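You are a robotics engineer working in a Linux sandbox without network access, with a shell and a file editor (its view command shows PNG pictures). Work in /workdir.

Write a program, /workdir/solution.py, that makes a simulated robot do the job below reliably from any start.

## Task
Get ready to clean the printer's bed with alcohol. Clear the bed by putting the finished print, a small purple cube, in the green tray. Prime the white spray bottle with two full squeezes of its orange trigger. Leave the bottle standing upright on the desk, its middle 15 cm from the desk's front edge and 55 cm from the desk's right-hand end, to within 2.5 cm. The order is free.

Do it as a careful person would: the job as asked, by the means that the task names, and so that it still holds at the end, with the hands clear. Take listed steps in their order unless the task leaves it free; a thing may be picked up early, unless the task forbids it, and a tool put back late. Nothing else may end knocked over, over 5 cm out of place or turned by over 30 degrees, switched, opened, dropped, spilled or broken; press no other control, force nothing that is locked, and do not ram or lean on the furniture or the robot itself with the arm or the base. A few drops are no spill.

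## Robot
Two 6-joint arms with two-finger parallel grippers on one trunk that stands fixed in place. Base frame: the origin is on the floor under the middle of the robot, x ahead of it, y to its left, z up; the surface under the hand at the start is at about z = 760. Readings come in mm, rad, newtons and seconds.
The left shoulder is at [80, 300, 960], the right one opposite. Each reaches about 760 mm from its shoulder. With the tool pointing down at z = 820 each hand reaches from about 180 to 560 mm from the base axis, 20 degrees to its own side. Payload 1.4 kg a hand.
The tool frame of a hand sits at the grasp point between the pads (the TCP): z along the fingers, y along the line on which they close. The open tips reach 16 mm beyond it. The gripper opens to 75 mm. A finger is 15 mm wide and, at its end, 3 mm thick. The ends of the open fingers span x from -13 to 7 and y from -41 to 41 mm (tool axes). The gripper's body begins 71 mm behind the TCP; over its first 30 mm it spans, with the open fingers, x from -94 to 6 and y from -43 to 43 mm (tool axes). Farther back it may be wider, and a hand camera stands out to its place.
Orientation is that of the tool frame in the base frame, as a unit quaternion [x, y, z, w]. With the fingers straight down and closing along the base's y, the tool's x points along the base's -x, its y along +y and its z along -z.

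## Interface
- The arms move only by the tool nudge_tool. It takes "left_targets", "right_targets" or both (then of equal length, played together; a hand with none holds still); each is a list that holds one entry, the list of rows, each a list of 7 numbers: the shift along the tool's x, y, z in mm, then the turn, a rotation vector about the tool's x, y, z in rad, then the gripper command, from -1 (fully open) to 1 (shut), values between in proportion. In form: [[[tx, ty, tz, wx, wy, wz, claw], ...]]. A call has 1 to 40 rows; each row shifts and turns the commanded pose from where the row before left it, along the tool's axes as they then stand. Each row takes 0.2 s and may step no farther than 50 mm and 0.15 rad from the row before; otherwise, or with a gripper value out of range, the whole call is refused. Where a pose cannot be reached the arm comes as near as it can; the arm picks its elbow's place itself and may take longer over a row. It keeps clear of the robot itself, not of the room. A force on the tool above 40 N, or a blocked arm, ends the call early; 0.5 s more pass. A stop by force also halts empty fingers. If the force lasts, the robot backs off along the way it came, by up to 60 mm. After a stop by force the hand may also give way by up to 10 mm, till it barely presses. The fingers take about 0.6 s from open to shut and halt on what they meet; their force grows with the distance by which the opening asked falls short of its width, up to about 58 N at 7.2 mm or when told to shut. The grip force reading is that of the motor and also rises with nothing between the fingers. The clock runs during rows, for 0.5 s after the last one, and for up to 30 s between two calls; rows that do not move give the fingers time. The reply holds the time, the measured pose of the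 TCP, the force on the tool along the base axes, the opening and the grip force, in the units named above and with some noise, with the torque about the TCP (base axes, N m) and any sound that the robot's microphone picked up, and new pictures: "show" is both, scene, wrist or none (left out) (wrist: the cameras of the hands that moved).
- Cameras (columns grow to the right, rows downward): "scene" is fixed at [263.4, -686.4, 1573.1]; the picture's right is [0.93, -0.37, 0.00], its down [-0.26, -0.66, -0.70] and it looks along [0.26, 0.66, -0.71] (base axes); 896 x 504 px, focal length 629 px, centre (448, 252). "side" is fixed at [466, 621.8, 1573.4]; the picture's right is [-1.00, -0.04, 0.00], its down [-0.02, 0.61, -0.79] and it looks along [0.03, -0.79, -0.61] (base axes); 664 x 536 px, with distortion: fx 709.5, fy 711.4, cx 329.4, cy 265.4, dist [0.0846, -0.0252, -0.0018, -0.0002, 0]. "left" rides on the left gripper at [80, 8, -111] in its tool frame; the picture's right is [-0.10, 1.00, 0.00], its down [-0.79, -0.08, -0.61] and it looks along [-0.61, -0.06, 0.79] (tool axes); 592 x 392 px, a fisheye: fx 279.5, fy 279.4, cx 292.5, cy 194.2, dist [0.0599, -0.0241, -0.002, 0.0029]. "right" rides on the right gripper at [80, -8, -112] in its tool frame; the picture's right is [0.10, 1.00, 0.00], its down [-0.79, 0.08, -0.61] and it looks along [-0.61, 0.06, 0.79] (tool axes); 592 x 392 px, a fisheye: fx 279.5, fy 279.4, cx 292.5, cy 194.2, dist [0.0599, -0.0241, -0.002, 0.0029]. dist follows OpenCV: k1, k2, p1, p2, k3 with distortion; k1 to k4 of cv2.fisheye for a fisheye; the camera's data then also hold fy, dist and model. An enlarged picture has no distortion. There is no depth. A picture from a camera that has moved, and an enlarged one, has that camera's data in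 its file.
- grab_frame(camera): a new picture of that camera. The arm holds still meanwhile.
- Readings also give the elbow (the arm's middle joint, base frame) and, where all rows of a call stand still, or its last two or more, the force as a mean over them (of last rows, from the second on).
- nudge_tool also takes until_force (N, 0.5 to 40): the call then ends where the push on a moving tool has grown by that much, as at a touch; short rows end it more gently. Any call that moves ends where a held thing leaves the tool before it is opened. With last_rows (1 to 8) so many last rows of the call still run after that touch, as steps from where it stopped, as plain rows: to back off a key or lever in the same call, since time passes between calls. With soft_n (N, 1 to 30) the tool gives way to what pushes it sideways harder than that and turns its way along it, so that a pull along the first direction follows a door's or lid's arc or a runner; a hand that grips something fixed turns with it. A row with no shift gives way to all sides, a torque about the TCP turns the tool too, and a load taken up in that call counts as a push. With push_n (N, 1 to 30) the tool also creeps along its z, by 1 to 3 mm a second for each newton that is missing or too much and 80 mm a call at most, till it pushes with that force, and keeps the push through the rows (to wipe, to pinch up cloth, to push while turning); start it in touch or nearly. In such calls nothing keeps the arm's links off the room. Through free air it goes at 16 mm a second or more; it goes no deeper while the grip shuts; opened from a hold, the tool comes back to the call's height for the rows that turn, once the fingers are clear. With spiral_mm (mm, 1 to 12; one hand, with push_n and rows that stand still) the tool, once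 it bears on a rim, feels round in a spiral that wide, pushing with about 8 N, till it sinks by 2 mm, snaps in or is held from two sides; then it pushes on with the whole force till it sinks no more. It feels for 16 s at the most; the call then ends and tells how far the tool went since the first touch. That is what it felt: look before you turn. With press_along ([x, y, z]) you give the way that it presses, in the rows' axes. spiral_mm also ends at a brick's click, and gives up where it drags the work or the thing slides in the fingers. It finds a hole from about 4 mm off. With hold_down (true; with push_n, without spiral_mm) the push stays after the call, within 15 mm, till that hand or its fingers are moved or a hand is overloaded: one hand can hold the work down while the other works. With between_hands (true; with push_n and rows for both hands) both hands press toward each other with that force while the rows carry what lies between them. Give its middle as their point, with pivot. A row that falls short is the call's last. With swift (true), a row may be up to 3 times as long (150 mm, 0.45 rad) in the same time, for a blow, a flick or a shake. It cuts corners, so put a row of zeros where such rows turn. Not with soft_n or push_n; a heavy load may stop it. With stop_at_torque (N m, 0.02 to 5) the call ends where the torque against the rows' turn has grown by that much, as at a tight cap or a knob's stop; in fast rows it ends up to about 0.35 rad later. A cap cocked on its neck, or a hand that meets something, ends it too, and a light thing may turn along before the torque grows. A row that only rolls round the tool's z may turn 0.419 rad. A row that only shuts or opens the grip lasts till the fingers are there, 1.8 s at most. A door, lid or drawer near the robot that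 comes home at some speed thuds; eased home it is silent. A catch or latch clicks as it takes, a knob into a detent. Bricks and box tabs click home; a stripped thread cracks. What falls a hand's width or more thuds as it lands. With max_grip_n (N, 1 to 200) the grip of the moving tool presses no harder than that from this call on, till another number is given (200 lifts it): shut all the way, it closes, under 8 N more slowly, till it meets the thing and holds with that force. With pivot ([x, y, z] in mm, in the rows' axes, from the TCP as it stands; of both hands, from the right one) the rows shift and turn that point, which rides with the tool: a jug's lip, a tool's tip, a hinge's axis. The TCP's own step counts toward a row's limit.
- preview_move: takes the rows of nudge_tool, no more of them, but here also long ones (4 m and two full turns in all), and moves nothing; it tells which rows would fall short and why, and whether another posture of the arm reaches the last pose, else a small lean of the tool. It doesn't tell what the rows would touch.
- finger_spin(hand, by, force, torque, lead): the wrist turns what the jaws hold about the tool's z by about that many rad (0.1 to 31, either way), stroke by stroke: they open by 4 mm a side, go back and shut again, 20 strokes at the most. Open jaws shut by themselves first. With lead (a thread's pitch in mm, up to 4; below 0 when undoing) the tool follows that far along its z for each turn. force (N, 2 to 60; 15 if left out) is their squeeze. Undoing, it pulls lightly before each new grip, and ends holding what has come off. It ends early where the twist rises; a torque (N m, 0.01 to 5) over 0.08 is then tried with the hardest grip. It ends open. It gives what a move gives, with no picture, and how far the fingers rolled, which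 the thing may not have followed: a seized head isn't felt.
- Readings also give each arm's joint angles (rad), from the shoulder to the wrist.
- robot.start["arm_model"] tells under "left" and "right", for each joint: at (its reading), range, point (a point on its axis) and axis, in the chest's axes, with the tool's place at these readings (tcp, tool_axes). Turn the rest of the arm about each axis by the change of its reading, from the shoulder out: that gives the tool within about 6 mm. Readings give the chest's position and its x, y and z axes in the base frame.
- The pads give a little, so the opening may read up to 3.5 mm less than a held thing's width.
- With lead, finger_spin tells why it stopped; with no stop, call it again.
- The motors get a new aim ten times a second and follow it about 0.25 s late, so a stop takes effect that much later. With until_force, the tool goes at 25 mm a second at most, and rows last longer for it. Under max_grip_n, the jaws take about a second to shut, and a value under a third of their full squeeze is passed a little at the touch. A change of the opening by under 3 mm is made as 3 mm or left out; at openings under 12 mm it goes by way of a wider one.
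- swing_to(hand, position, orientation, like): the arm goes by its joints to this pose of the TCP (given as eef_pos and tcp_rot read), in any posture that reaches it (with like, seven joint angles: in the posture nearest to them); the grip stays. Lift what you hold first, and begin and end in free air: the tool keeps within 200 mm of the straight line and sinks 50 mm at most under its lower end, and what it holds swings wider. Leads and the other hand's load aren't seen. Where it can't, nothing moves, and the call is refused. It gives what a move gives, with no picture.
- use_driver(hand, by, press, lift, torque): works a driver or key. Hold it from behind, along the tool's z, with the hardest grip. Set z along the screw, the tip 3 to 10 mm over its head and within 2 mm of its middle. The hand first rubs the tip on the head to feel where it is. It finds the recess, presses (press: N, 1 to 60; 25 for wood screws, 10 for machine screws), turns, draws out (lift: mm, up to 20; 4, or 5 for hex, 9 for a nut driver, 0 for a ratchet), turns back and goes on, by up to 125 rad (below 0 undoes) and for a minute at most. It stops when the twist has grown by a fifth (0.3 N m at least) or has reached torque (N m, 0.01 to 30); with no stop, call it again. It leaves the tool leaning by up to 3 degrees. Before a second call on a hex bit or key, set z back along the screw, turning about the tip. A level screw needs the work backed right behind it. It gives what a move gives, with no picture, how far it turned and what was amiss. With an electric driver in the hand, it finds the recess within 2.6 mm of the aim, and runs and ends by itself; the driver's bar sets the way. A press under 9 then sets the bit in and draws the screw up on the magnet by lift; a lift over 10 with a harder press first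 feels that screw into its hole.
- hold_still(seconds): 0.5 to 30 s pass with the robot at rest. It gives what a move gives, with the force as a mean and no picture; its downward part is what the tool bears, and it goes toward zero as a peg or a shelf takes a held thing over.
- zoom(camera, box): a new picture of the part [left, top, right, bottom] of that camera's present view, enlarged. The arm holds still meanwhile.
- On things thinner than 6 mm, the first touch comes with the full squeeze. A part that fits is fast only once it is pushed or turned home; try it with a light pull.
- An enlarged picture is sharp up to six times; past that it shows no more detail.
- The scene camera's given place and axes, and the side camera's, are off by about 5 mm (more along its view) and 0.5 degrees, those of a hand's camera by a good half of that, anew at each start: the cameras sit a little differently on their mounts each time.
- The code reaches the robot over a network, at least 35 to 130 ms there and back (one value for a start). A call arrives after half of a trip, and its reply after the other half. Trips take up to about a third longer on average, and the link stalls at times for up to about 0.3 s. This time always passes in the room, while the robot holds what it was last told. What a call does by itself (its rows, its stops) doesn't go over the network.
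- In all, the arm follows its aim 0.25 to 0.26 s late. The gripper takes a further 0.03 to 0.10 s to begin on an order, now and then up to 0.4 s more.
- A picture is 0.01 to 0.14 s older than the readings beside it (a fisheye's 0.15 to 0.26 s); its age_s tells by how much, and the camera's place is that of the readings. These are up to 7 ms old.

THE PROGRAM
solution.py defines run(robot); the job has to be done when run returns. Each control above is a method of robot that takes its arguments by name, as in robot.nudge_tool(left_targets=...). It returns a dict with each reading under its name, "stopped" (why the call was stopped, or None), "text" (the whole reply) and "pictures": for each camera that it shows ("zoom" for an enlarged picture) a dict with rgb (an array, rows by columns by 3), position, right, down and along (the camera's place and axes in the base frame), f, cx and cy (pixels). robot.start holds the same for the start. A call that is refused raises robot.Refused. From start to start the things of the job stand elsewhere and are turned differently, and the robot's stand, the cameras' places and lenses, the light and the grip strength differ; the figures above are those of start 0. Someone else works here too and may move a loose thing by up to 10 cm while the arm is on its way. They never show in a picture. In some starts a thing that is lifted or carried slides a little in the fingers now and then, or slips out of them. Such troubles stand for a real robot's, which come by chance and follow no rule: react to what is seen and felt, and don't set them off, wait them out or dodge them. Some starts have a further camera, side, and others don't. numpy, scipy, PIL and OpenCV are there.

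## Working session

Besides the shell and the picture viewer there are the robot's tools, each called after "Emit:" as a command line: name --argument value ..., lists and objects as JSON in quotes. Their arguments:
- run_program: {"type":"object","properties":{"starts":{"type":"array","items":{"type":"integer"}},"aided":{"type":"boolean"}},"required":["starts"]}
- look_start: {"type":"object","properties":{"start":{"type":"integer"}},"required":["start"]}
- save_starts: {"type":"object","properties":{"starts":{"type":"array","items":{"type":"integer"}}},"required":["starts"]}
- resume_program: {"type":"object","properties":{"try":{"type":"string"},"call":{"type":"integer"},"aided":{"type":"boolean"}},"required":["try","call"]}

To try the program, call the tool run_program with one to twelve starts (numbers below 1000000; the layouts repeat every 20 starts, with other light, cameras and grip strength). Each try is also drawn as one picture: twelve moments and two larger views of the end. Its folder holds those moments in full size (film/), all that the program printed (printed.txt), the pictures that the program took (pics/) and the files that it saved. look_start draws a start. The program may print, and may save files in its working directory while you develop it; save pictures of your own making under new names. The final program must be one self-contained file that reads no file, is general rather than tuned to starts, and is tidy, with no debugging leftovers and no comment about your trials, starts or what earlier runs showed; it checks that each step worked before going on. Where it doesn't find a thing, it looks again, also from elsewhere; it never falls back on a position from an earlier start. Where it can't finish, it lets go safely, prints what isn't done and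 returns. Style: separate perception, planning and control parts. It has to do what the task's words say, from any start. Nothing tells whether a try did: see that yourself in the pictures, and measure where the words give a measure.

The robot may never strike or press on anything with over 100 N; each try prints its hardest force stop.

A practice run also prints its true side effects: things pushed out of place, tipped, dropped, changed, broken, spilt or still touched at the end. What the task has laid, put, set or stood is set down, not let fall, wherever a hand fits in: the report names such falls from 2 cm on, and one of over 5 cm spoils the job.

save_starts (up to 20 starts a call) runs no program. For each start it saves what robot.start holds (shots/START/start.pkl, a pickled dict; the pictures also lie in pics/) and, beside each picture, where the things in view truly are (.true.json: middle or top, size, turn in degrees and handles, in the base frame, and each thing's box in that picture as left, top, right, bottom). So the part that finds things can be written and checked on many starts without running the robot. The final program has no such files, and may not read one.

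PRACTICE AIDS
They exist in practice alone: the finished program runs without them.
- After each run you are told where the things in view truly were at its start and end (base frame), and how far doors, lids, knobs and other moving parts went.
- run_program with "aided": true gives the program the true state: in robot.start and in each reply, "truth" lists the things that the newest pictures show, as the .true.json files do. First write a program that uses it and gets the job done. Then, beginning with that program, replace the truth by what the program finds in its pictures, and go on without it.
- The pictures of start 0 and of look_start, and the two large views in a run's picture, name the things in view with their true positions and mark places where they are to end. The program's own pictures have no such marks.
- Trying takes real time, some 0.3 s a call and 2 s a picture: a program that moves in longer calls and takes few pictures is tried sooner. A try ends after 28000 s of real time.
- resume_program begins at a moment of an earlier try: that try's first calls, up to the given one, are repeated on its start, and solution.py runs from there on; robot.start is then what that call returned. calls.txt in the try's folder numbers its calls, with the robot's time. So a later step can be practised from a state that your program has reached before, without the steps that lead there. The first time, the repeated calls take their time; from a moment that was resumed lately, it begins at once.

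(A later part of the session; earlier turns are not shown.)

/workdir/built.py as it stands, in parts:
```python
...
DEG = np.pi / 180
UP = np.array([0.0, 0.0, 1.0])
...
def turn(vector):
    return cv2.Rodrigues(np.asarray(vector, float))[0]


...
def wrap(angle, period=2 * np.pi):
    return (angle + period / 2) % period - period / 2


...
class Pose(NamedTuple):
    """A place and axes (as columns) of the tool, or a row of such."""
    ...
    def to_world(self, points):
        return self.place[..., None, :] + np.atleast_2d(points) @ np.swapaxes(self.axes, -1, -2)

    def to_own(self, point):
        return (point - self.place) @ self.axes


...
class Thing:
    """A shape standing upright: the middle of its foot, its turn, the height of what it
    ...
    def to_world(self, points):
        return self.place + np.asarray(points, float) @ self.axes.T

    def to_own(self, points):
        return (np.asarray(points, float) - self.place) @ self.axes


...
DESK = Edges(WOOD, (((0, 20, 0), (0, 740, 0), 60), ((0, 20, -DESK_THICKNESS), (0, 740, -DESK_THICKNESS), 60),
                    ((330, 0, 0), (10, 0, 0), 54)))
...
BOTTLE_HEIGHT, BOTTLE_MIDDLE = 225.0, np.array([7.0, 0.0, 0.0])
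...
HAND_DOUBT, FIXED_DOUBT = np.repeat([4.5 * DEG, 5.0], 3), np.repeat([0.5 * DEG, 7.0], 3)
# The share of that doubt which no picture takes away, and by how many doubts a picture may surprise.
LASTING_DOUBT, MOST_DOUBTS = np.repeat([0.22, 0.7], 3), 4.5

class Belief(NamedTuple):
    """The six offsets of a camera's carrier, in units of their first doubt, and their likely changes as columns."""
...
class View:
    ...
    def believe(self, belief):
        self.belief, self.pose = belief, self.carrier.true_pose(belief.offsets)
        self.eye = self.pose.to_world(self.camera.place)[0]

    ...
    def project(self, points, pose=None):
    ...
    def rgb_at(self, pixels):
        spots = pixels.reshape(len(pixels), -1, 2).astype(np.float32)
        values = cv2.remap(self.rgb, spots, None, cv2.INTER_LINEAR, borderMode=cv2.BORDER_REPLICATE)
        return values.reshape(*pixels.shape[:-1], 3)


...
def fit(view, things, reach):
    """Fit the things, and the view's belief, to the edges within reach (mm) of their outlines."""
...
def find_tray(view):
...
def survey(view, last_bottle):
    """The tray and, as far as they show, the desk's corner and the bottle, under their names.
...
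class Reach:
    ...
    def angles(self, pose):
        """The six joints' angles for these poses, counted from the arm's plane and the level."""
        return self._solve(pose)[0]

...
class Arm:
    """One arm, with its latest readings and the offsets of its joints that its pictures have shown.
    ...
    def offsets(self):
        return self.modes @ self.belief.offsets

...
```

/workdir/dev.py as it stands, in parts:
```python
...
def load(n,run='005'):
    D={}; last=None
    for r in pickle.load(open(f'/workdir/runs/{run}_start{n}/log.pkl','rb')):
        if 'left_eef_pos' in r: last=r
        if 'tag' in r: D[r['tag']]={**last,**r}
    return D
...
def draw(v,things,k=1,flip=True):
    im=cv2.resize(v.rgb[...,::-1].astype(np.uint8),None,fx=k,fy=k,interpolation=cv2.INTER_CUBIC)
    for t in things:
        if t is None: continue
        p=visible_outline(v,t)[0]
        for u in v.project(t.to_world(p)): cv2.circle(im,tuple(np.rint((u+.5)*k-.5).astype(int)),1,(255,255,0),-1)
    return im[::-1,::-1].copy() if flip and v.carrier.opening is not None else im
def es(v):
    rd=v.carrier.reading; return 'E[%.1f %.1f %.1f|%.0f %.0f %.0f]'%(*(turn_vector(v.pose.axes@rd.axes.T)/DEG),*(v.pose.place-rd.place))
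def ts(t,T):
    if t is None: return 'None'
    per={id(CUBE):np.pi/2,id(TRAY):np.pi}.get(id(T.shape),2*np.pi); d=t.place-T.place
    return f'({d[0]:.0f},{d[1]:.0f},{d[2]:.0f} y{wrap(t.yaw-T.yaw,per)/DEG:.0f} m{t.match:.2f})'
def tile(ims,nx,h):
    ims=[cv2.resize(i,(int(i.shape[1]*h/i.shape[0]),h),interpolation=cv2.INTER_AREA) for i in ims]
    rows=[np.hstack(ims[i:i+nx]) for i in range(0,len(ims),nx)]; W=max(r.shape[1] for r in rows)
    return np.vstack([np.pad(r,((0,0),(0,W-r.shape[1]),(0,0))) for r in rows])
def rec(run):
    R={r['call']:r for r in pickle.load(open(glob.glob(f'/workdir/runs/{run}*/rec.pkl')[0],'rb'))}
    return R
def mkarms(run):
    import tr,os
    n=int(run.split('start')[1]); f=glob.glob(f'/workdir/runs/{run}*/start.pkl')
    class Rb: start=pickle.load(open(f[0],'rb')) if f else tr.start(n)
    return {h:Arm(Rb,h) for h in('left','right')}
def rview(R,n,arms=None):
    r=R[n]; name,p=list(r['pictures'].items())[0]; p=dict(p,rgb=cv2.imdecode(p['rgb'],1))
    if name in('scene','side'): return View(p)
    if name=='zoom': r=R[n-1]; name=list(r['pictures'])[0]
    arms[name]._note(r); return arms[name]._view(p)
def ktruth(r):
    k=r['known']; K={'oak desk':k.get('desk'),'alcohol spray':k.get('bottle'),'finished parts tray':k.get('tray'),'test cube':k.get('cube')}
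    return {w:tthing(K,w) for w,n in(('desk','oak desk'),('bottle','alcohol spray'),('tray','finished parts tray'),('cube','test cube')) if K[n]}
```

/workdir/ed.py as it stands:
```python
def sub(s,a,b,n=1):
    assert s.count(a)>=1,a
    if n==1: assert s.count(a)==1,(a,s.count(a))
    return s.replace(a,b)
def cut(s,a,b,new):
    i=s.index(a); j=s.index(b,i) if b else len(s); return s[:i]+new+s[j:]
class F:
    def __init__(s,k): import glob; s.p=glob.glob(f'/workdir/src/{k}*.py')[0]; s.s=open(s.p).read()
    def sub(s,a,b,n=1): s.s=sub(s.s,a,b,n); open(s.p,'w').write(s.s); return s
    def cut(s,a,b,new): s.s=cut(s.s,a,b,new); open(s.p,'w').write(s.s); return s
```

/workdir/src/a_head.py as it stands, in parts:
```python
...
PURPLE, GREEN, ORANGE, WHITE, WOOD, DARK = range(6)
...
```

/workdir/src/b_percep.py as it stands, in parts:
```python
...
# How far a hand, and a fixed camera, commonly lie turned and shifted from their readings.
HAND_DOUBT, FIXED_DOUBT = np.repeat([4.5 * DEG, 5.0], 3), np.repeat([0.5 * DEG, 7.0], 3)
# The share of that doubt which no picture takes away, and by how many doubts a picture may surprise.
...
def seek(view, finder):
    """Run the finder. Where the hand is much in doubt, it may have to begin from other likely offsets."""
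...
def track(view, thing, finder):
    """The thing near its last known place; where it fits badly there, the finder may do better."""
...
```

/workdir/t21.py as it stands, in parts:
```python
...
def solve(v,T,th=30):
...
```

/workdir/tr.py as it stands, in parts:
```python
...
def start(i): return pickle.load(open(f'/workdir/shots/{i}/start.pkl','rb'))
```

```bash
cd /workdir && cat > t54.py <<'EOF'
from dev import *
ims=[]
run='024_start48'; R=rec(run); A=mkarms(run)
for n in (4,12,16):
    v=rview(R,n,A); T=ktruth(R[n]); im=draw(v,[T['tray'],T['desk']],1); m=(np.clip(v.maps[GREEN],0,1.2)*210).astype(np.uint8)[::-1,::-1]
    ims+= [im,cv2.cvtColor(m,cv2.COLOR_GRAY2BGR)]
    t,=fit(v,[T['tray']],22.0); print(n,ts(t,T['tray']),es(v)); ims.append(draw(v,[t],1))
cv2.imwrite('/tmp/v.png',tile(ims,3,392))
EOF
python t54.py; grep "zoom cube\|again cube" runs/024_start48/dbg.txt | cut -c1-150; sed -n '/^TRAY_HALF/,/^TRAY =/p' src/a_head.py; sed -n '/^class Shape/,/^class Edges/p' src/a_head.py
```

```text
4 (-36,-11,-0 y7 m0.07) E[0.3 -1.4 -0.9|1 -0 -1]
12 (-2,20,-0 y-1 m0.20) E[-1.6 0.2 -0.0|0 -0 0]
16 (8,-12,-0 y19 m0.08) E[0.6 -5.9 -1.9|-1 1 6]
    [24] zoom cube(691 -96 908) y22 m0.90 err(1 8 -0) y-4 E(-3.0 12.9 2.4)(-4 -6 -26)
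    [27] zoom cube(693 -97 908) y26 m1.00 err(3 7 0) y-0 E(-4.0 11.5 2.8)(12 -3 -46)
    [27] again cube(693 -97 908) y26 m1.00 err(3 7 0) y-0 E(-4.0 11.5 2.8)(12 -3 -46) 
    [30] zoom cube(693 -98 908) y26 m1.00 err(3 6 0) y-0 E(-3.6 10.4 3.0)(10 -5 -46)
    [30] again cube(693 -98 908) y26 m1.00 err(3 6 0) y-0 E(-3.6 10.4 3.0)(10 -5 -46) 
TRAY_HALF, TRAY_RIM, TRAY_FLOOR, TRAY_WALL = np.array([100.0, 85.0]), 30.0, 4.0, 4.0
TRAY_PARTS_TOP = 40.0
TRAY_CORNERS = np.vstack([rounded_rectangle(TRAY_HALF - 2.2, 7, 0), rounded_rectangle(TRAY_HALF - 0.2, 8, TRAY_RIM)])
TRAY = Shape((Part(TRAY_CORNERS, GREEN),), 5.0)
class Shape:
    """Parts, and the spacing of points along their outline."""
    parts: tuple
    spacing: float

    def outline(self, eye):
        """Visible outline points in the shape's own frame: places, normals, colours, weights."""
        found = []
        for part in self.parts:
            if not part.weight:
                continue
            points, normals = part.rim(eye, self.spacing)
            rays = unit(points + 0.8 * normals - eye)
            ranges = np.linalg.norm(points - eye, axis=1)
            keep = np.ones(len(points), bool)
            for other in self.parts:
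                if other is not part:
                    entry = other.entry(eye, rays)
                    keep &= np.isinf(entry) if other.colour == part.colour else entry > ranges - 1
            count = keep.sum()
            found.append((points[keep], normals[keep], np.full(count, part.colour), np.full(count, part.weight)))
        return [np.concatenate(column) for column in zip(*found)]


@dataclass(frozen=True)
class Edges:
```

View /tmp/v.png

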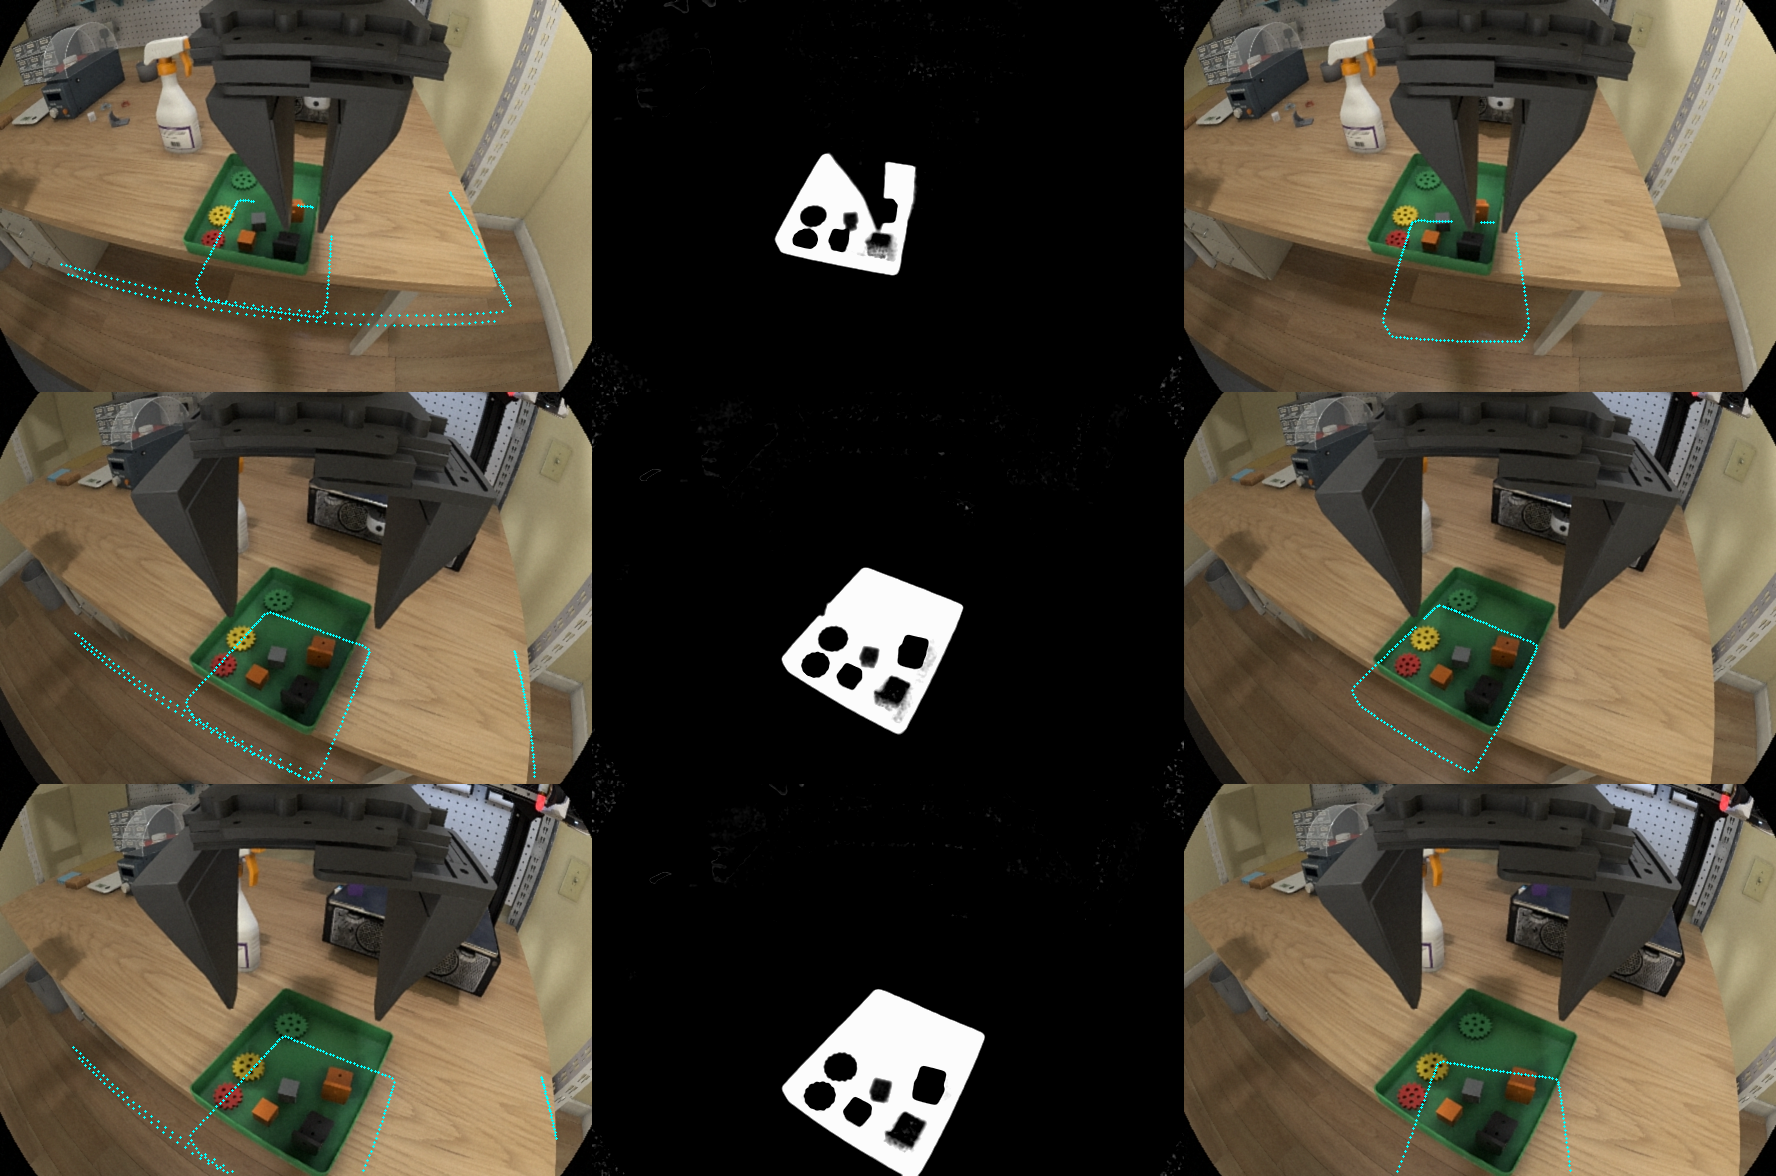

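```bash
cd /workdir && cat > t55.py <<'EOF'
from dev import *
run='024_start48'; R=rec(run); A=mkarms(run)
for n in (4,12,16,85,127):
    v=rview(R,n,A); T=ktruth(R[n]); b=v.belief
    print('pic',n)
    for rad in (0,1.7,3):
      for angle in np.arange(6 if rad else 1)*60*DEG:
        v.believe(b._replace(offsets=b.offsets+rad*b.spread[:,:2]@(np.sin(angle),np.cos(angle))))
        t=find_tray(v)
        if t and t.match>0.7: print('  ',rad,round(angle/DEG),ts(t,T['tray']),es(v),np.round(v.belief.offsets,1))
EOF
python t55.py
```

```text
pic 4
   1.7 0 (-10,63,-0 y85 m0.82) E[4.7 14.6 0.6|-5 7 26] [ 2.5  2.5 -0.3  0.5 -0.   1. ]
   1.7 60 (-6,22,0 y2 m0.85) E[-4.0 12.5 2.9|-4 -0 3] [ 0.6  2.8  0.6 -1.4 -0.1 -3. ]
   1.7 120 (-10,66,-0 y84 m0.83) E[5.8 14.8 -0.0|-4 8 23] [ 2.7  2.4 -0.5  0.4  0.   0.5]
   3 0 (7,8,0 y89 m0.73) E[-4.1 9.6 -0.2|-1 -0 16] [ 0.2  2.3 -0.1 -0.   0.  -0.1]
   3 60 (-19,77,-0 y85 m0.83) E[6.5 15.9 2.0|-6 8 24] [ 3.   2.6 -0.1  0.2  0.   0.3]
   3 300 (20,4,0 y3 m0.78) E[-7.5 6.9 1.7|-1 -5 -3] [-0.7  2.1  0.5 -1.7 -0.2 -3.2]
pic 12
   1.7 0 (2,14,0 y-2 m0.99) E[-2.1 11.5 0.2|1 0 -9] [ 0.6  2.5 -0.1 -0.3 -0.  -2.3]
   1.7 120 (2,16,0 y-1 m0.99) E[-2.0 11.3 1.3|1 1 -10] [ 0.6  2.5  0.2 -0.3  0.  -2.5]
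   3 0 (2,13,0 y-2 m0.99) E[-2.1 11.6 0.1|0 0 -9] [ 0.6  2.6 -0.1 -0.3 -0.  -2.3]
   3 60 (0,17,0 y-0 m0.99) E[-2.1 11.5 1.8|1 1 -10] [ 0.6  2.5  0.3 -0.3  0.  -2.4]
pic 16
   1.7 0 (-1,18,0 y-2 m0.99) E[-2.4 11.8 0.1|0 -1 -13] [ 0.7  2.6 -0.2 -0.1 -0.  -1.6]
   1.7 60 (-2,20,0 y-1 m0.99) E[-2.4 11.7 1.5|1 -1 -14] [ 0.8  2.6  0.1 -0.  -0.  -1.6]
   1.7 120 (-2,21,0 y-1 m0.99) E[-2.3 11.6 1.8|1 -1 -14] [ 0.8  2.5  0.2 -0.1  0.  -1.7]
   1.7 240 (-0,18,0 y-3 m0.99) E[-2.3 11.6 -0.5|1 -0 -14] [ 0.7  2.6 -0.3 -0.   0.  -1.6]
   3 0 (-2,18,0 y-2 m1.00) E[-2.4 11.8 0.2|0 -1 -13] [ 0.7  2.6 -0.1 -0.1  0.  -1.5]
   3 60 (-2,21,0 y-0 m0.99) E[-2.5 11.7 2.4|1 -1 -14] [ 0.8  2.6  0.3 -0.1 -0.  -1.6]
pic 85
   0 0 (19,33,-0 y88 m0.74) E[-0.8 8.6 0.3|3 2 15] [ 0.7  1.8 -0.2  1.   0.   2.2]
   1.7 0 (1,14,0 y-0 m0.94) E[-2.8 11.2 1.5|-1 -0 -16] [ 0.6  2.5  0.2 -1.4 -0.  -3.8]
   1.7 60 (-2,18,0 y2 m0.95) E[-2.8 11.2 3.5|-2 -0 -17] [ 0.7  2.4  0.6 -1.4 -0.1 -3.8]
   1.7 300 (23,26,-0 y86 m0.74) E[-1.2 8.5 -2.1|3 2 16] [ 0.4  1.9 -0.6  1.1  0.1  2.5]
   3 0 (2,12,0 y-1 m0.94) E[-2.8 11.3 0.7|-1 -0 -16] [ 0.5  2.5  0.  -1.4 -0.  -3.7]
   3 300 (27,20,-0 y84 m0.74) E[-1.4 8.3 -4.0|4 2 16] [ 0.1  2.  -1.   1.   0.1  2.5]
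pic 127
   1.7 0 (4,14,0 y-2 m0.99) E[-1.6 11.6 0.1|2 0 -17] [ 0.6  2.5 -0.2 -0.3  0.  -2.3]
   3 0 (3,14,0 y-2 m0.98) E[-1.7 11.7 -0.3|2 0 -17] [ 0.5  2.6 -0.3 -0.4  0.  -2.2]
```

```bash
cd /workdir && cat > t56.py <<'EOF'
from dev import *
import re,os
out={}
seen=set()
for d in sorted(glob.glob('runs/0[12]*'),reverse=True):
    run=d.split('/')[1]; s=int(run.split('start')[1])
    if s in seen or not os.path.exists(d+'/rec.pkl') or not os.path.exists(d+'/start.pkl'): continue
    L=open(d+'/dbg.txt').read()
    ns=[int(n) for n in re.findall(r'\[(\d+)\] zoom tray',L)]
    if not ns: continue
    R={r['call']:r for r in pickle.load(open(d+'/rec.pkl','rb'))}
    if 'tray' not in R[ns[0]]['known']: continue
    class Rb: start=pickle.load(open(d+'/start.pkl','rb'))
    A={'right':Arm(Rb,'right')}; a=A['right']; seen.add(s)
    n=ns[0]-1; v=rview(R,n,A); T=ktruth(R[n])['tray']
    wide=np.diag([1,1,1,4,4,4.]); best=None
    for rad,angle in [(0,0)]+[(1.7,k*60*DEG) for k in range(6)]:
        v.believe(Belief(rad*np.r_[np.sin(angle),np.cos(angle),0,0,0,0],wide)); t=find_tray(v)
        if t and (not best or t.match>best[0].match): best=(t,v.belief,v.pose)
        if t and t.match>0.96: break
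    t,b,pose=best
    dy=wrap(T.yaw-t.yaw,np.pi); Q=turn(dy*UP)
    true=Pose(T.place+Q@(pose.place-t.place),Q@pose.axes)
    off=a.reach.angles(true)-a.angles; u=np.linalg.solve(a.modes,off)*HAND_DOUBT
    out[s]=(off,u,a.angles)
    print(s,'m%.2f'%t.match,'joints deg',np.round(off/DEG,1),'at start rot',np.round(u[:3]/DEG,1),'shift',np.round(u[3:]),'| here',np.round(true.place-a.reading.place))
pickle.dump(out,open('offs.pkl','wb'))
EOF
python t56.py
```

```text
49 m0.99 joints deg [-0.8  1.1 -1.8  1.1  1.8 -2.4] at start rot [1.8 0.4 1.6] shift [ 4. -2.  1.] | here [ 2. -2.  0.]
48 m0.99 joints deg [ -4.5   9.4 -10.2  12.    4.3  -6. ] at start rot [ 4.2 11.3  1.6] shift [ -8. -19.  -8.] | here [  2. -22. -14.]
47 m0.99 joints deg [ 0.6 -0.9  0.6 -1.5 -1.5  3.4] at start rot [-1.6 -1.8 -2.8] shift [4. 2. 2.] | here [3. 3. 3.]
46 m0.99 joints deg [ 0.3  1.5 -2.   1.8 -1.2  1.5] at start rot [-1.2  1.3 -1.2] shift [ 1. -1.  0.] | here [-0. -1. -1.]
45 m0.99 joints deg [ 0.2  0.6 -2.1  1.3  0.7  0.8] at start rot [ 0.7 -0.2 -0.6] shift [5. 4. 5.] | here [2. 4. 5.]
44 m0.98 joints deg [ 0.2  2.  -3.2  2.8 -0.5  3.1] at start rot [-0.5  1.6 -3. ] shift [3. 2. 2.] | here [-0.  2.  1.]
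43 m0.99 joints deg [ 0.9  4.9 -8.3  6.5 -0.8  1.3] at start rot [-0.8  3.1 -0.4] shift [11.  4.  7.] | here [2. 5. 5.]
42 m0.98 joints deg [-0.4  3.3 -6.1  4.6  0.5 -1.5] at start rot [0.5 1.8 1.1] shift [10. -2.  6.] | here [ 3. -2.  5.]
41 m0.93 joints deg [ 1.1  4.4 -8.4  6.3 -1.6 -2. ] at start rot [-1.6  2.2  3.1] shift [14.  0. 10.] | here [0. 2. 3.]
40 m0.99 joints deg [ 0.4  2.2 -3.5  2.4 -0.6  1.7] at start rot [-0.6  1.1 -1.3] shift [6. 2. 2.] | here [3. 2. 2.]
25 m0.98 joints deg [-0.1  0.4 -2.   1.1  1.1  0.4] at start rot [ 1.1 -0.5 -0.5] shift [6. 3. 6.] | here [2. 3. 6.]
24 m0.99 joints deg [ 0.1  2.2 -3.5  3.  -0.3  3.4] at start rot [-0.3  1.7 -3.3] shift [3. 2. 2.] | here [-0.  2.  1.]
23 m0.99 joints deg [ 0.8  3.  -5.   4.3 -0.4  0.7] at start rot [-0.4  2.2  0.1] shift [6. 4. 4.] | here [0. 5. 3.]
22 m0.98 joints deg [-0.7  3.1 -5.6  4.3  1.  -1.9] at start rot [1.  1.8 1.2] shift [ 8. -2.  6.] | here [ 2. -3.  4.]
21 m0.93 joints deg [  0.7   6.4 -12.2   8.6  -1.2  -2.2] at start rot [-1.2  2.7  2.9] shift [22. -1. 14.] | here [2. 1. 4.]
20 m0.99 joints deg [ 0.4  1.8 -3.8  2.9 -0.5  1.3] at start rot [-0.5  0.9 -1. ] shift [6. 2. 5.] | here [2. 2. 5.]
7 m0.99 joints deg [ 0.7 -2.   2.5 -2.9 -1.4  3.5] at start rot [-1.4 -2.4 -2.8] shift [1. 3. 1.] | here [1. 3. 2.]
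33 m0.96 joints deg [-0.2 -0.9  0.6 -1.1 -0.2 -0.9] at start rot [-0.2 -1.4  0.7] shift [ 3. -2.  2.] | here [ 2. -2.  2.]
37 m0.99 joints deg [ 0.3  1.8 -3.2  2.6 -0.4  6.2] at start rot [-0.4  1.1 -5.9] shift [4. 5. 3.] | here [1. 6. 4.]
0 m0.99 joints deg [ 0.6  1.8 -3.6  2.8 -0.7  1.8] at start rot [-0.7  0.9 -1.3] shift [6. 3. 5.] | here [2. 3. 4.]
2 m0.97 joints deg [-0.5  3.5 -6.1  4.7  1.  -1.4] at start rot [1.  2.1 0.9] shift [ 9. -1.  5.] | here [ 3. -1.  4.]
19 m0.98 joints deg [ 2.1 -2.8  2.4 -2.8 -2.2 -0.2] at start rot [-2.2 -3.1  2.3] shift [2. 5. 5.] | here [-0.  7.  6.]
18 m0.99 joints deg [-2.   0.4 -1.6  1.3  2.9  1. ] at start rot [ 2.9  0.2 -3. ] shift [ 3. -2.  4.] | here [ 1. -3.  4.]
12 m0.97 joints deg [ 0.9 -1.4  1.  -1.2 -0.8 -2.9] at start rot [-0.8 -1.7  3.8] shift [2. 1. 4.] | here [1. 2. 5.]
17 m0.99 joints deg [ 0.2  2.  -3.8  3.  -0.2  6.1] at start rot [-0.2  1.2 -5.9] shift [5. 5. 5.] | here [0. 6. 6.]
16 m0.98 joints deg [ 1.1 -0.8 -0.4 -0.3 -1.1  1.4] at start rot [-1.2 -1.5 -0.3] shift [4. 4. 6.] | here [2. 4. 6.]
15 m0.98 joints deg [ 0.7 -5.5  8.3 -7.4 -0.1  1.2] at start rot [-0.1 -4.7 -0.5] shift [-7.  5. -4.] | here [-0.  6.  5.]
14 m1.00 joints deg [ 1.  -1.6  1.1 -1.3 -0.3 -2.5] at start rot [-0.2 -1.8  3.6] shift [2. 3. 4.] | here [-0.  4.  5.]
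11 m0.98 joints deg [-0.7  0.2 -1.3  0.1  2.1 -2. ] at start rot [ 2.1 -1.   1.3] shift [6. 0. 4.] | here [4. 3. 5.]
8 m0.98 joints deg [-5.2  9.1 -9.7 11.3  4.2 -6.8] at start rot [ 4.1 10.7  1.7] shift [ -7. -24.  -8.] | here [  4. -25. -11.]
13 m0.98 joints deg [-0.  -1.3  1.3 -1.6 -0.4 -1. ] at start rot [-0.4 -1.7  1. ] shift [ 2. -2.  2.] | here [ 1. -2.  1.]
```

```bash
cd /workdir && cat > mkset.py <<'EOF'
from dev import *
import re,os
S={}
for d in sorted(glob.glob('runs/0[12]*'),reverse=True):
    run=d.split('/')[1]; s=int(run.split('start')[1])
    if s in S or run.startswith('023') or not os.path.exists(d+'/rec.pkl') or not os.path.exists(d+'/start.pkl'): continue
    L=open(d+'/dbg.txt').read()
    ov=sorted({int(n) for n in re.findall(r'\[(\d+)\] find_desk',L)}); tz=[int(n)-1 for n in re.findall(r'\[(\d+)\] zoom tray',L)]
    if not ov or not tz: continue
    R={r['call']:r for r in pickle.load(open(d+'/rec.pkl','rb'))}
    lf=[n for n,r in R.items() if 'left' in (r.get('pictures') or {})][:2]
    st=pickle.load(open(d+'/start.pkl','rb'))
    if not lf or 'tray' not in R[ov[0]]['known']: continue
    keep={n:{k:v for k,v in R[n].items() if k not in('text','truth')} for n in ov+tz[:1]+lf}
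    st={k:v for k,v in st.items() if k!='truth'}; st['pictures']={k:v for k,v in st['pictures'].items() if k in('left','right')}
    S[s]=dict(run=run,R=keep,ov=ov,tz=tz[0],lf=lf,start=st)
pickle.dump(S,open('set2.pkl','wb')); print(len(S),sorted(S))
EOF
python mkset.py; cat > t57.py <<'EOF'
from dev import *
import built,sys
from multiprocessing import Pool
S=pickle.load(open('set2.pkl','rb')); O=pickle.load(open('offs.pkl','rb'))
def job(s):
    D=S[s]; rng=np.random.default_rng(s)
    class Rb: start=D['start']
    A={'right':Arm(Rb,'right')}; n=D['ov'][0]; T=ktruth(D['R'][n])['tray']; out=[]
    u=O[s][1]/built.HAND_DOUBT; u[3:]=0
    for k in range(2):
        a=rng.uniform(0,6.28); off=np.r_[11*DEG*np.sin(a),11*DEG*np.cos(a),rng.normal(0,3*DEG),0,0,rng.normal(0,10)]/built.HAND_DOUBT
        if s%20==8: off=u*(1 if k else 0)
        v=rview(D['R'],n,A); v.believe(Belief(u-off))
        t=survey(v,None).get('tray')
        out.append(ts(t,T)+(' BAD' if t and abs(wrap(t.yaw-T.yaw,np.pi))>0.3 else ''))
    return s,out
if __name__=='__main__':
    built.find_bottle=lambda v:None
    with Pool(2) as p:
        r=p.map(job,[s for s in S if s in O])
    for s,o in r: print(s,*o)
    al=sum((o for s,o in r),[]); print('bad',sum('BAD' in x for x in al),'none',al.count('None'),'of',len(al))
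EOF
time OMP_NUM_THREADS=1 python t57.py
```

```text
29 [0, 2, 7, 8, 11, 12, 13, 14, 15, 16, 17, 18, 19, 20, 22, 24, 25, 33, 37, 40, 41, 42, 43, 44, 45, 46, 47, 48, 49]
49 (2,-1,-0 y-0 m0.98) (2,-1,0 y-0 m0.98)
48 (13,49,-0 y90 m0.79) BAD (13,49,-0 y90 m0.81) BAD
47 (-8,-13,-0 y0 m0.97) (-2,-9,-0 y0 m0.97)
46 (-0,-1,-0 y0 m1.00) (-6,-3,0 y0 m1.00)
45 (5,1,-0 y-0 m1.00) (7,1,-0 y-0 m0.99)
44 (3,1,0 y0 m0.95) (5,1,0 y1 m0.95)
43 (-3,4,0 y-0 m0.99) (6,8,-0 y-0 m0.99)
42 (7,3,0 y0 m0.92) (-3,-2,0 y0 m0.92)
41 (1,-0,0 y-0 m1.00) (-6,101,0 y89 m0.88) BAD
40 (-2,2,0 y-0 m0.98) (-3,1,0 y-0 m0.98)
7 (0,-9,-0 y0 m0.98) (-4,-12,-0 y0 m0.97)
33 (8,-3,-0 y0 m0.98) (10,-2,-0 y0 m0.98)
25 (2,-1,-0 y-0 m0.99) (9,3,-0 y-1 m0.99)
24 (-5,-4,-0 y0 m0.95) (-0,-1,-0 y0 m0.95)
20 (9,5,-0 y-1 m0.98) (0,2,-0 y-0 m0.98)
37 (-5,0,-0 y0 m0.99) (4,5,-0 y0 m0.99)
22 (-4,-2,-0 y0 m0.93) (-5,-4,0 y0 m0.93)
0 (5,4,-0 y-0 m0.99) (5,3,-0 y-0 m0.98)
2 (-0,0,-0 y0 m0.93) (7,4,-0 y0 m0.93)
19 (7,-1,-0 y-0 m0.96) (-1,-7,-0 y-0 m0.96)
18 (8,6,-0 y-0 m0.95) (10,6,-0 y-0 m0.95)
12 (6,-2,-0 y0 m0.97) (60,-9,-0 y89 m0.82) BAD
17 (0,1,-0 y0 m0.99) (2,3,-0 y0 m1.00)
16 (9,-0,-0 y-0 m1.00) (1,-4,-0 y-0 m1.00)
15 (-2,-15,-0 y1 m0.98) (51,-43,-0 y-90 m0.88) BAD
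14 (-2,-12,-0 y-0 m0.97) (12,-4,-0 y-0 m0.97)
11 (10,2,-0 y-0 m0.96) (1,-3,-0 y0 m0.96)
8 (1,18,-0 y0 m0.97) (1,17,0 y0 m0.95)
13 (8,-1,-0 y1 m0.98) (3,-2,-0 y0 m0.97)
bad 5 none 0 of 58
real	1m58.188s
user	2m56.690s
sys	0m35.552s
```

```bash
cd /workdir && grep -n "Shape(" src/*.py | cut -c1-170; cat > e3.py <<'EOF'
from ed import F
b=F('b')
b.cut('def seek(view, finder):','def track(','''def seek(view, finder):
    """Run the finder. While the thing fits badly and the hand is much in doubt, begin from other likely offsets.

    The tray alone shows the hand's tilt so well that it may overrule what was believed of it.
    """
    before, thing = view.belief, finder(view)
    belief, good = view.belief, 0.8
    if finder is find_tray:
        before, good = Belief(), 0.93
    for angle in np.arange(6) * 60 * DEG if np.linalg.norm(before.spread[:2]) > 0.8 else ():
        if thing and thing.match > good:
            break
        view.believe(before._replace(offsets=before.offsets + 1.7 * before.spread[:, :2] @ (np.sin(angle), np.cos(angle))))
        other = finder(view)
        if other and other.match > max(0.7, thing.match + 0.02 if thing else 0):
            thing, belief = other, view.belief
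    view.believe(belief)
    return thing


''')
EOF
python e3.py; time OMP_NUM_THREADS=1 python t57.py | grep -i "bad\|none\|^48\|^8 "; sed -i 's/^HAND_DOUBT, FIXED_DOUBT = np.repeat(\[4.5 \* DEG, 5.0\], 3)/HAND_DOUBT, FIXED_DOUBT = np.repeat([4.5 * DEG, 8.0], 3)/' src/b_percep.py;  OMP_NUM_THREADS=1 python t57.py | grep -i "bad\|none\|^48\|^8 "
```

```text
src/a_head.py:193:CUBE = Shape((Part(grid((-10, 10), (-10, 10), (0, CUBE_SIZE)), PURPLE),), 1.2)
src/a_head.py:198:TRAY = Shape((Part(TRAY_CORNERS, GREEN),), 5.0)
src/a_head.py:231:BOTTLE = Shape(BOTTLE_TRUNK + BOTTLE_HEAD + trigger_parts(0.0), 2.5)
src/b_percep.py:309:    trunk, seeds = Shape(BOTTLE_TRUNK, 5.0), []
48 (13,49,-0 y90 m0.79) BAD (-3,20,0 y-0 m0.96)
8 (1,18,-0 y0 m0.97) (1,17,0 y0 m0.95)
bad 1 none 0 of 58
48 (-4,21,-0 y0 m0.96) (-3,21,-0 y0 m0.96)
8 (0,19,-0 y1 m0.97) (2,19,-0 y0 m0.97)
bad 0 none 0 of 58
real	1m56.964s
user	2m55.500s
sys	0m33.029s
```

```bash
cd /workdir && sed -i 's/^LASTING_DOUBT, MOST_DOUBTS = np.repeat(\[0.22, 0.7\], 3)/LASTING_DOUBT, MOST_DOUBTS = np.repeat([0.22, 0.45], 3)/' src/b_percep.py && cat > t58.py <<'EOF'
from dev import *
import built,sys
from multiprocessing import Pool
S=pickle.load(open('set2.pkl','rb'))
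def job(s):
    D=S[s]
    class Rb: start=D['start']
    A={'right':Arm(Rb,'right')}; a=A['right']; out=[]
    for n in [D['ov'][0],D['tz'],D['ov'][-1]]:
        T=ktruth(D['R'][n]); v=rview(D['R'],n,A)
        if n==D['tz']: seek(v,find_tray); a.belief=v.belief; continue
        f=survey(v,T['bottle'] if n!=D['ov'][0] else None); a.belief=v.belief
    if 'bottle' not in f: return s,np.full(5,np.nan),v,f
    e=f['desk'].to_own(f['bottle'].to_world(BOTTLE_MIDDLE))[:2]-(T['bottle'].to_world(BOTTLE_MIDDLE)-T['desk'].place)[:2]
    de=(f['desk'].place-T['desk'].place)-(f['tray'].place-T['tray'].place)
    return s,np.r_[e,de[:2],f['desk'].match],draw(v,[f['desk']],2),None
if __name__=='__main__':
    with Pool(2) as p: r=p.map(job,list(S))
    E=np.array([x[1] for x in r])
    for s,e,_,_ in r:
        if not np.hypot(*e[:2])<7 or e[4]<0.62: print(s,np.round(e,2))
    print('mean',np.round(np.nanmean(E,0),1),'sd',np.round(np.nanstd(E,0),1))
    pickle.dump({x[0]:x[2] for x in r if x[3] is None},open('/tmp/ims.pkl','wb'))
EOF
OMP_NUM_THREADS=1 python t58.py; sed -n '/^class Edges/,/^@dataclass(frozen=True, eq/p;/^DESK = /,/^BED = /p' src/a_head.py | head -60; python -c "
import pickle,cv2; I=pickle.load(open('/tmp/ims.pkl','rb')); cv2.imwrite('/tmp/v.png',I[43][300:])"
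```

```text
class Edges:
    """Straight edges of furniture that stands square to the robot: start, end and count of points.

    Seen from above, the colour lies to the right of each edge.
    """
    colour: int
    lines: tuple

    def outline(self, eye):
        points = np.vstack([np.linspace(*line) for line in self.lines])
        ways = np.vstack([[np.subtract(end, start)] * count for start, end, count in self.lines])
        return points, unit(np.cross(ways, points - eye)), np.full(len(points), self.colour), np.ones(len(points))


@dataclass(frozen=True)
class Thing:
    """A shape standing upright: the middle of its foot, its turn, the height of what it
    stands on, and the share of its outline that a picture bore out."""
    shape: Shape | Edges
    place: np.ndarray
    yaw: float = 0.0
    level: float = DESK_Z
    match: float = 0.0

    @property
    def axes(self):
        return turn(self.yaw * UP)

    def to_world(self, points):
        return self.place + np.asarray(points, float) @ self.axes.T

    def to_own(self, points):
        return (np.asarray(points, float) - self.place) @ self.axes


PURPLE, GREEN, ORANGE, WHITE, WOOD, DARK = range(6)

# From the desk's front right corner: both edges of its top's front face, and its right-hand end.
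DESK = Edges(WOOD, (((0, 20, 0), (0, 740, 0), 60), ((0, 20, -DESK_THICKNESS), (0, 740, -DESK_THICKNESS), 60),
DESK = Edges(WOOD, (((0, 20, 0), (0, 740, 0), 60), ((0, 20, -DESK_THICKNESS), (0, 740, -DESK_THICKNESS), 60),
                    ((330, 0, 0), (10, 0, 0), 54)))
                    ((330, 0, 0), (10, 0, 0), 54)))


CUBE_SIZE = 20.0
CUBE_SIZE = 20.0
CUBE = Shape((Part(grid((-10, 10), (-10, 10), (0, CUBE_SIZE)), PURPLE),), 1.2)
CUBE = Shape((Part(grid((-10, 10), (-10, 10), (0, CUBE_SIZE)), PURPLE),), 1.2)


TRAY_HALF, TRAY_RIM, TRAY_FLOOR, TRAY_WALL = np.array([100.0, 85.0]), 30.0, 4.0, 4.0
TRAY_HALF, TRAY_RIM, TRAY_FLOOR, TRAY_WALL = np.array([100.0, 85.0]), 30.0, 4.0, 4.0
TRAY_PARTS_TOP = 40.0
TRAY_PARTS_TOP = 40.0
TRAY_CORNERS = np.vstack([rounded_rectangle(TRAY_HALF - 2.2, 7, 0), rounded_rectangle(TRAY_HALF - 0.2, 8, TRAY_RIM)])
TRAY_CORNERS = np.vstack([rounded_rectangle(TRAY_HALF - 2.2, 7, 0), rounded_rectangle(TRAY_HALF - 0.2, 8, TRAY_RIM)])
TRAY = Shape((Part(TRAY_CORNERS, GREEN),), 5.0)
TRAY = Shape((Part(TRAY_CORNERS, GREEN),), 5.0)

Traceback (most recent call last):
  File "/workdir/t58.py", line 18, in <module>
    with Pool(2) as p: r=p.map(job,list(S))
                         ~~~~~^^^^^^^^^^^^^
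multiprocessing.pool.MaybeEncodingError: Error sending result: '[(45, array([ 1.11789256,  1.59802335, -0.03745225, -0.55968572,  0.89651486]), array([[[2, 2, 0],
        [3, 2, 0],
        [4, 3, 1],
        ...,
        [0, 0, 0],
        [0, 0, 0],
        [0, 0, 0]],

       [[2, 1, 0],
        [2, 2, 1],
        [3, 2, 2],
        ...,
        [0, 0, 0],
        [0, 0, 0],
        [0, 0, 0]],

       [[1, 0, 0],
        [2, 0, 1],
        [2, 1, 2],
        ...,
        [1, 1, 1],
        [0, 0, 1],
        [0, 0, 1]],

       ...,

       [[0, 0, 0],
        [2, 1, 1],
        [4, 3, 2],
        ...,
        [0, 0, 0],
        [0, 1, 0],
        [0, 1, 0]],

       [[0, 0, 0],
        [1, 0, 1],
        [3, 1, 2],
        ...,
        [0, 0, 0],
        [0, 0, 0],
        [0, 0, 0]],

       [[0, 0, 0],
        [1, 0, 0],
        [2, 0, 1],
        ...,
        [0, 0, 0],
        [0, 0, 0],
        [0, 0, 0]]], shape=(784, 1184, 3), dtype=uint8), None), (44, array([ 6.06914268,  4.31325989, -0.57480696, -0.23919406,  0.75568954]), array([[[0, 0, 0],
        [0, 0, 0],
        [2, 1, 2],
        ...,
        [0, 0, 1],
        [1, 1, 2],
        [1, 1, 2]],

       [[0, 0, 0],
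        [0, 0, 1],
        [1, 1, 1],
        ...,
        [0, 0, 0],
        [1, 1, 1],
        [1, 1, 2]],

       [[0, 0, 1],
        [0, 0, 1],
        [0, 0, 1],
        ...,
        [1, 0, 0],
        [1, 1, 0],
        [1, 1, 1]],

       ...,

       [[0, 1, 1],
        [0, 1, 1],
        [1, 1, 1],
        ...,
        [0, 0, 0],
        [0, 0, 0],
        [0, 0, 0]],

       [[0, 0, 0],
        [0, 0, 0],
        [1, 1, 1],
        ...,
        [0, 0, 0],
        [0, 0, 0],
        [0, 0, 0]],

       [[0, 0, 0],
        [0, 0, 0],
        [1, 1, 1],
        ...,
        [0, 0, 0],
        [0, 0, 0],
        [0, 0, 0]]], shape=(784, 1184, 3), dtype=uint8), None), (43, array([nan, nan, nan, nan, nan]), <built.View object at 0x7f062043b1e0>, {'tray': Thing(shape=Shape(parts=(<built.Part object at 0x7f0626572d50>,), spacing=5.0), place=array([ 519.7902687 , -220.52267116,  760.01857491]), yaw=np.float64(0.5386538659211912), level=760.0, match=1.0)}), (42, array([ 4.23466553,  5.07942783, -0.90737549, -1.37134697,  0.80495453]), array([[[0, 0, 0],
        [0, 0, 0],
        [1, 0, 0],
        ...,
        [1, 0, 1],
        [2, 0, 2],
        [2, 0, 2]],

       [[0, 1, 1],
        [0, 1, 1],
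        [1, 0, 0],
        ...,
        [0, 0, 1],
        [1, 0, 1],
        [2, 0, 2]],

       [[1, 3, 3],
        [1, 2, 2],
        [1, 1, 1],
        ...,
        [0, 0, 0],
        [0, 0, 0],
        [1, 0, 0]],

       ...,

       [[2, 2, 5],
        [2, 2, 4],
        [1, 1, 2],
        ...,
        [1, 0, 1],
        [1, 0, 1],
        [0, 0, 0]],

       [[0, 2, 4],
        [1, 2, 4],
        [3, 2, 3],
        ...,
        [3, 1, 3],
        [2, 0, 2],
        [1, 0, 1]],

       [[0, 2, 4],
        [1, 2, 4],
        [4, 2, 4],
        ...,
        [4, 2, 4],
        [3, 1, 3],
        [2, 0, 2]]], shape=(784, 1184, 3), dtype=uint8), None)]'. Reason: 'AttributeError("Can't get local object 'Arm._view.<locals>.<lambda>'")'
Traceback (most recent call last):
  File "<string>", line 2, in <module>
    import pickle,cv2; I=pickle.load(open('/tmp/ims.pkl','rb')); cv2.imwrite('/tmp/v.png',I[43][300:])
                                     ~~~~^^^^^^^^^^^^^^^^^^^^^
FileNotFoundError: [Errno 2] No such file or directory: '/tmp/ims.pkl'
```

```bash
cd /workdir && grep -n "^HAND_DOUBT\|^LASTING_DOUBT" src/b_percep.py
sed -i 's/return s,np.full(5,np.nan),v,f/return s,np.full(5,np.nan),draw(v,[find_desk(v)],2),None/' t58.py && OMP_NUM_THREADS=1 python t58.py 2>&1 | tail -20; python -c "
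import pickle,cv2; I=pickle.load(open('/tmp/ims.pkl','rb')); cv2.imwrite('/tmp/v.png',I[43][200:])"
```

```text
6:HAND_DOUBT, FIXED_DOUBT = np.repeat([4.5 * DEG, 8.0], 3), np.repeat([0.5 * DEG, 7.0], 3)
8:LASTING_DOUBT, MOST_DOUBTS = np.repeat([0.22, 0.45], 3), 4.5
44 [ 6.07  4.31 -0.57 -0.24  0.76]
43 [nan nan nan nan nan]
24 [ 6.5   3.95 -0.53 -0.23  0.85]
14 [ 5.77  7.28 -1.59 -2.24  0.86]
mean [ 2.7  2.9 -0.2 -1.1  0.8] sd [1.8 1.9 0.6 1.3 0.1]
```

View /tmp/v.png

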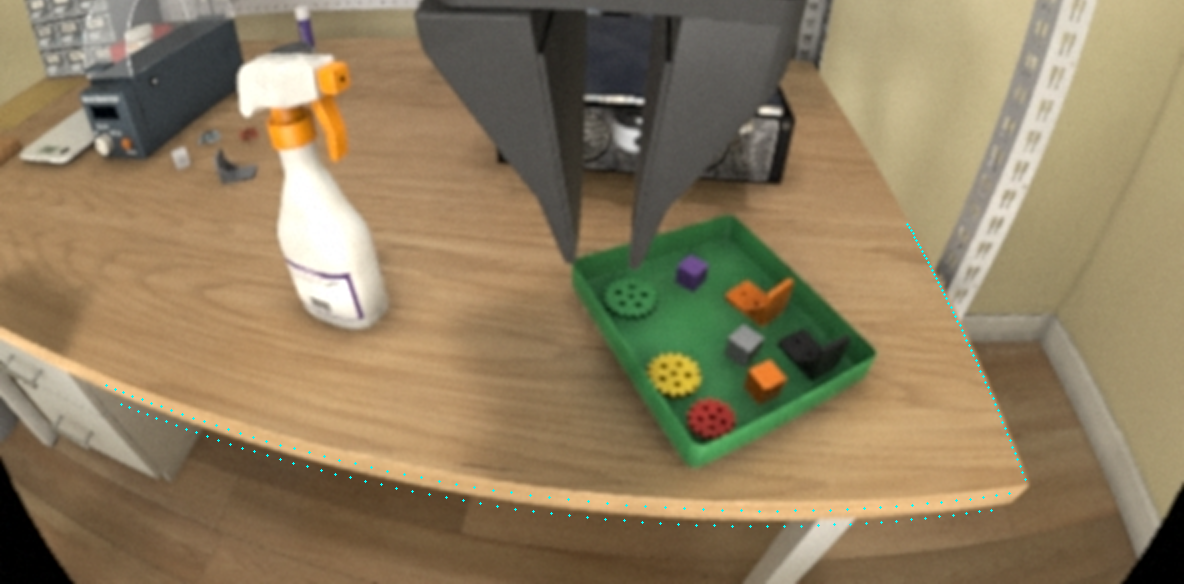

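```bash
cd /workdir && cat > t59.py <<'EOF'
from dev import *
import built,sys
from multiprocessing import Pool
S=pickle.load(open('set2.pkl','rb'))
def job(s):
    D=S[s]
    class Rb: start=D['start']
    A={'right':Arm(Rb,'right')}; a=A['right']; n=D['ov'][-1]; T=ktruth(D['R'][n]); v=rview(D['R'],n,A)
    t=seek(v,find_tray)
    d=Thing(DESK,T['desk'].place+(t.place-T['tray'].place),wrap(t.yaw-T['tray'].yaw,np.pi))
    t,d=fit(v,[t,d],4.0)
    ys=np.arange(20,560,4.); prof=[]
    own=[(x,0) for x in np.arange(20,0,-2.)]+[(0,-z) for z in np.arange(0,60,2.)]
    P=d.to_world(np.array([[(x,y,z) for y in ys] for x,z in own]))
    rgb=v.rgb_at(v.project(P)); L=np.median(np.log(rgb+10),1)
    top,face,floor=L[2:7].mean(0),L[14:20].mean(0),L[27:33].mean(0)
    strip=cv2.resize(rgb[...,::-1].astype(np.uint8),(270,80))
    return s,top,face,floor,d.match,cv2.putText(strip,str(s),(2,14),0,.5,(255,255,255))
if __name__=='__main__':
    with Pool(2) as p: r=p.map(job,sorted(S))
    for s,top,face,floor,m,_ in r: print(s,'top-face %.2f face-floor %.2f'%((top-face)[:2].mean(),(face-floor)[:2].mean()),'face r-g %.2f r-b %.2f'%(face[0]-face[1],face[0]-face[2]),'m%.2f'%m)
    cv2.imwrite('/tmp/v.png',tile([x[-1] for x in r],5,80))
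EOF
OMP_NUM_THREADS=1 python t59.py 2>&1 | tail -32; sed -n '/^def find_desk/,/^def find_bed/p' src/b_percep.py | head -3
```

```text
0 top-face 0.29 face-floor 0.39 face r-g 0.23 r-b 0.61 m0.89
2 top-face 0.37 face-floor 0.29 face r-g 0.22 r-b 0.53 m0.91
7 top-face 0.44 face-floor 0.09 face r-g 0.23 r-b 0.62 m0.47
8 top-face 0.13 face-floor 0.50 face r-g 0.21 r-b 0.52 m0.81
11 top-face 0.03 face-floor 0.19 face r-g 0.22 r-b 0.55 m0.55
12 top-face 0.01 face-floor -0.01 face r-g 0.20 r-b 0.52 m0.36
13 top-face 0.11 face-floor 0.43 face r-g 0.18 r-b 0.50 m0.79
14 top-face 0.01 face-floor 0.26 face r-g 0.20 r-b 0.51 m0.58
15 top-face 0.28 face-floor 0.37 face r-g 0.26 r-b 0.57 m0.89
16 top-face 0.07 face-floor 0.51 face r-g 0.29 r-b 0.68 m0.78
17 top-face 0.06 face-floor -0.01 face r-g 0.19 r-b 0.53 m0.44
18 top-face 0.66 face-floor -0.03 face r-g 0.27 r-b 0.68 m0.59
19 top-face 0.02 face-floor 0.46 face r-g 0.26 r-b 0.63 m0.64
20 top-face 0.36 face-floor 0.36 face r-g 0.19 r-b 0.44 m0.92
22 top-face 0.25 face-floor 0.41 face r-g 0.23 r-b 0.57 m0.84
24 top-face 0.60 face-floor 0.01 face r-g 0.32 r-b 0.68 m0.60
25 top-face 0.37 face-floor 0.33 face r-g 0.22 r-b 0.60 m0.93
33 top-face 0.05 face-floor 0.49 face r-g 0.23 r-b 0.55 m0.70
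37 top-face 0.05 face-floor -0.00 face r-g 0.30 r-b 0.74 m0.45
40 top-face 0.14 face-floor 0.46 face r-g 0.26 r-b 0.67 m0.80
41 top-face 0.01 face-floor 0.22 face r-g 0.22 r-b 0.57 m0.61
42 top-face 0.17 face-floor 0.42 face r-g 0.21 r-b 0.53 m0.80
43 top-face -0.22 face-floor 0.74 face r-g 0.20 r-b 0.53 m0.53
44 top-face 0.60 face-floor -0.00 face r-g 0.25 r-b 0.65 m0.57
45 top-face 0.30 face-floor 0.36 face r-g 0.28 r-b 0.64 m0.90
46 top-face 0.57 face-floor 0.00 face r-g 0.23 r-b 0.52 m0.61
47 top-face 0.53 face-floor 0.10 face r-g 0.25 r-b 0.65 m0.44
48 top-face 0.33 face-floor 0.34 face r-g 0.22 r-b 0.56 m0.83
49 top-face 0.04 face-floor 0.22 face r-g 0.32 r-b 0.72 m0.43
def find_desk(view):
    """The desk's front right corner. Its front face ends above the darker floor, and is mostly darker than its top."""
    xs, ys = np.arange(180, 800, 2.0), np.arange(-850, 150, 2.0)
```

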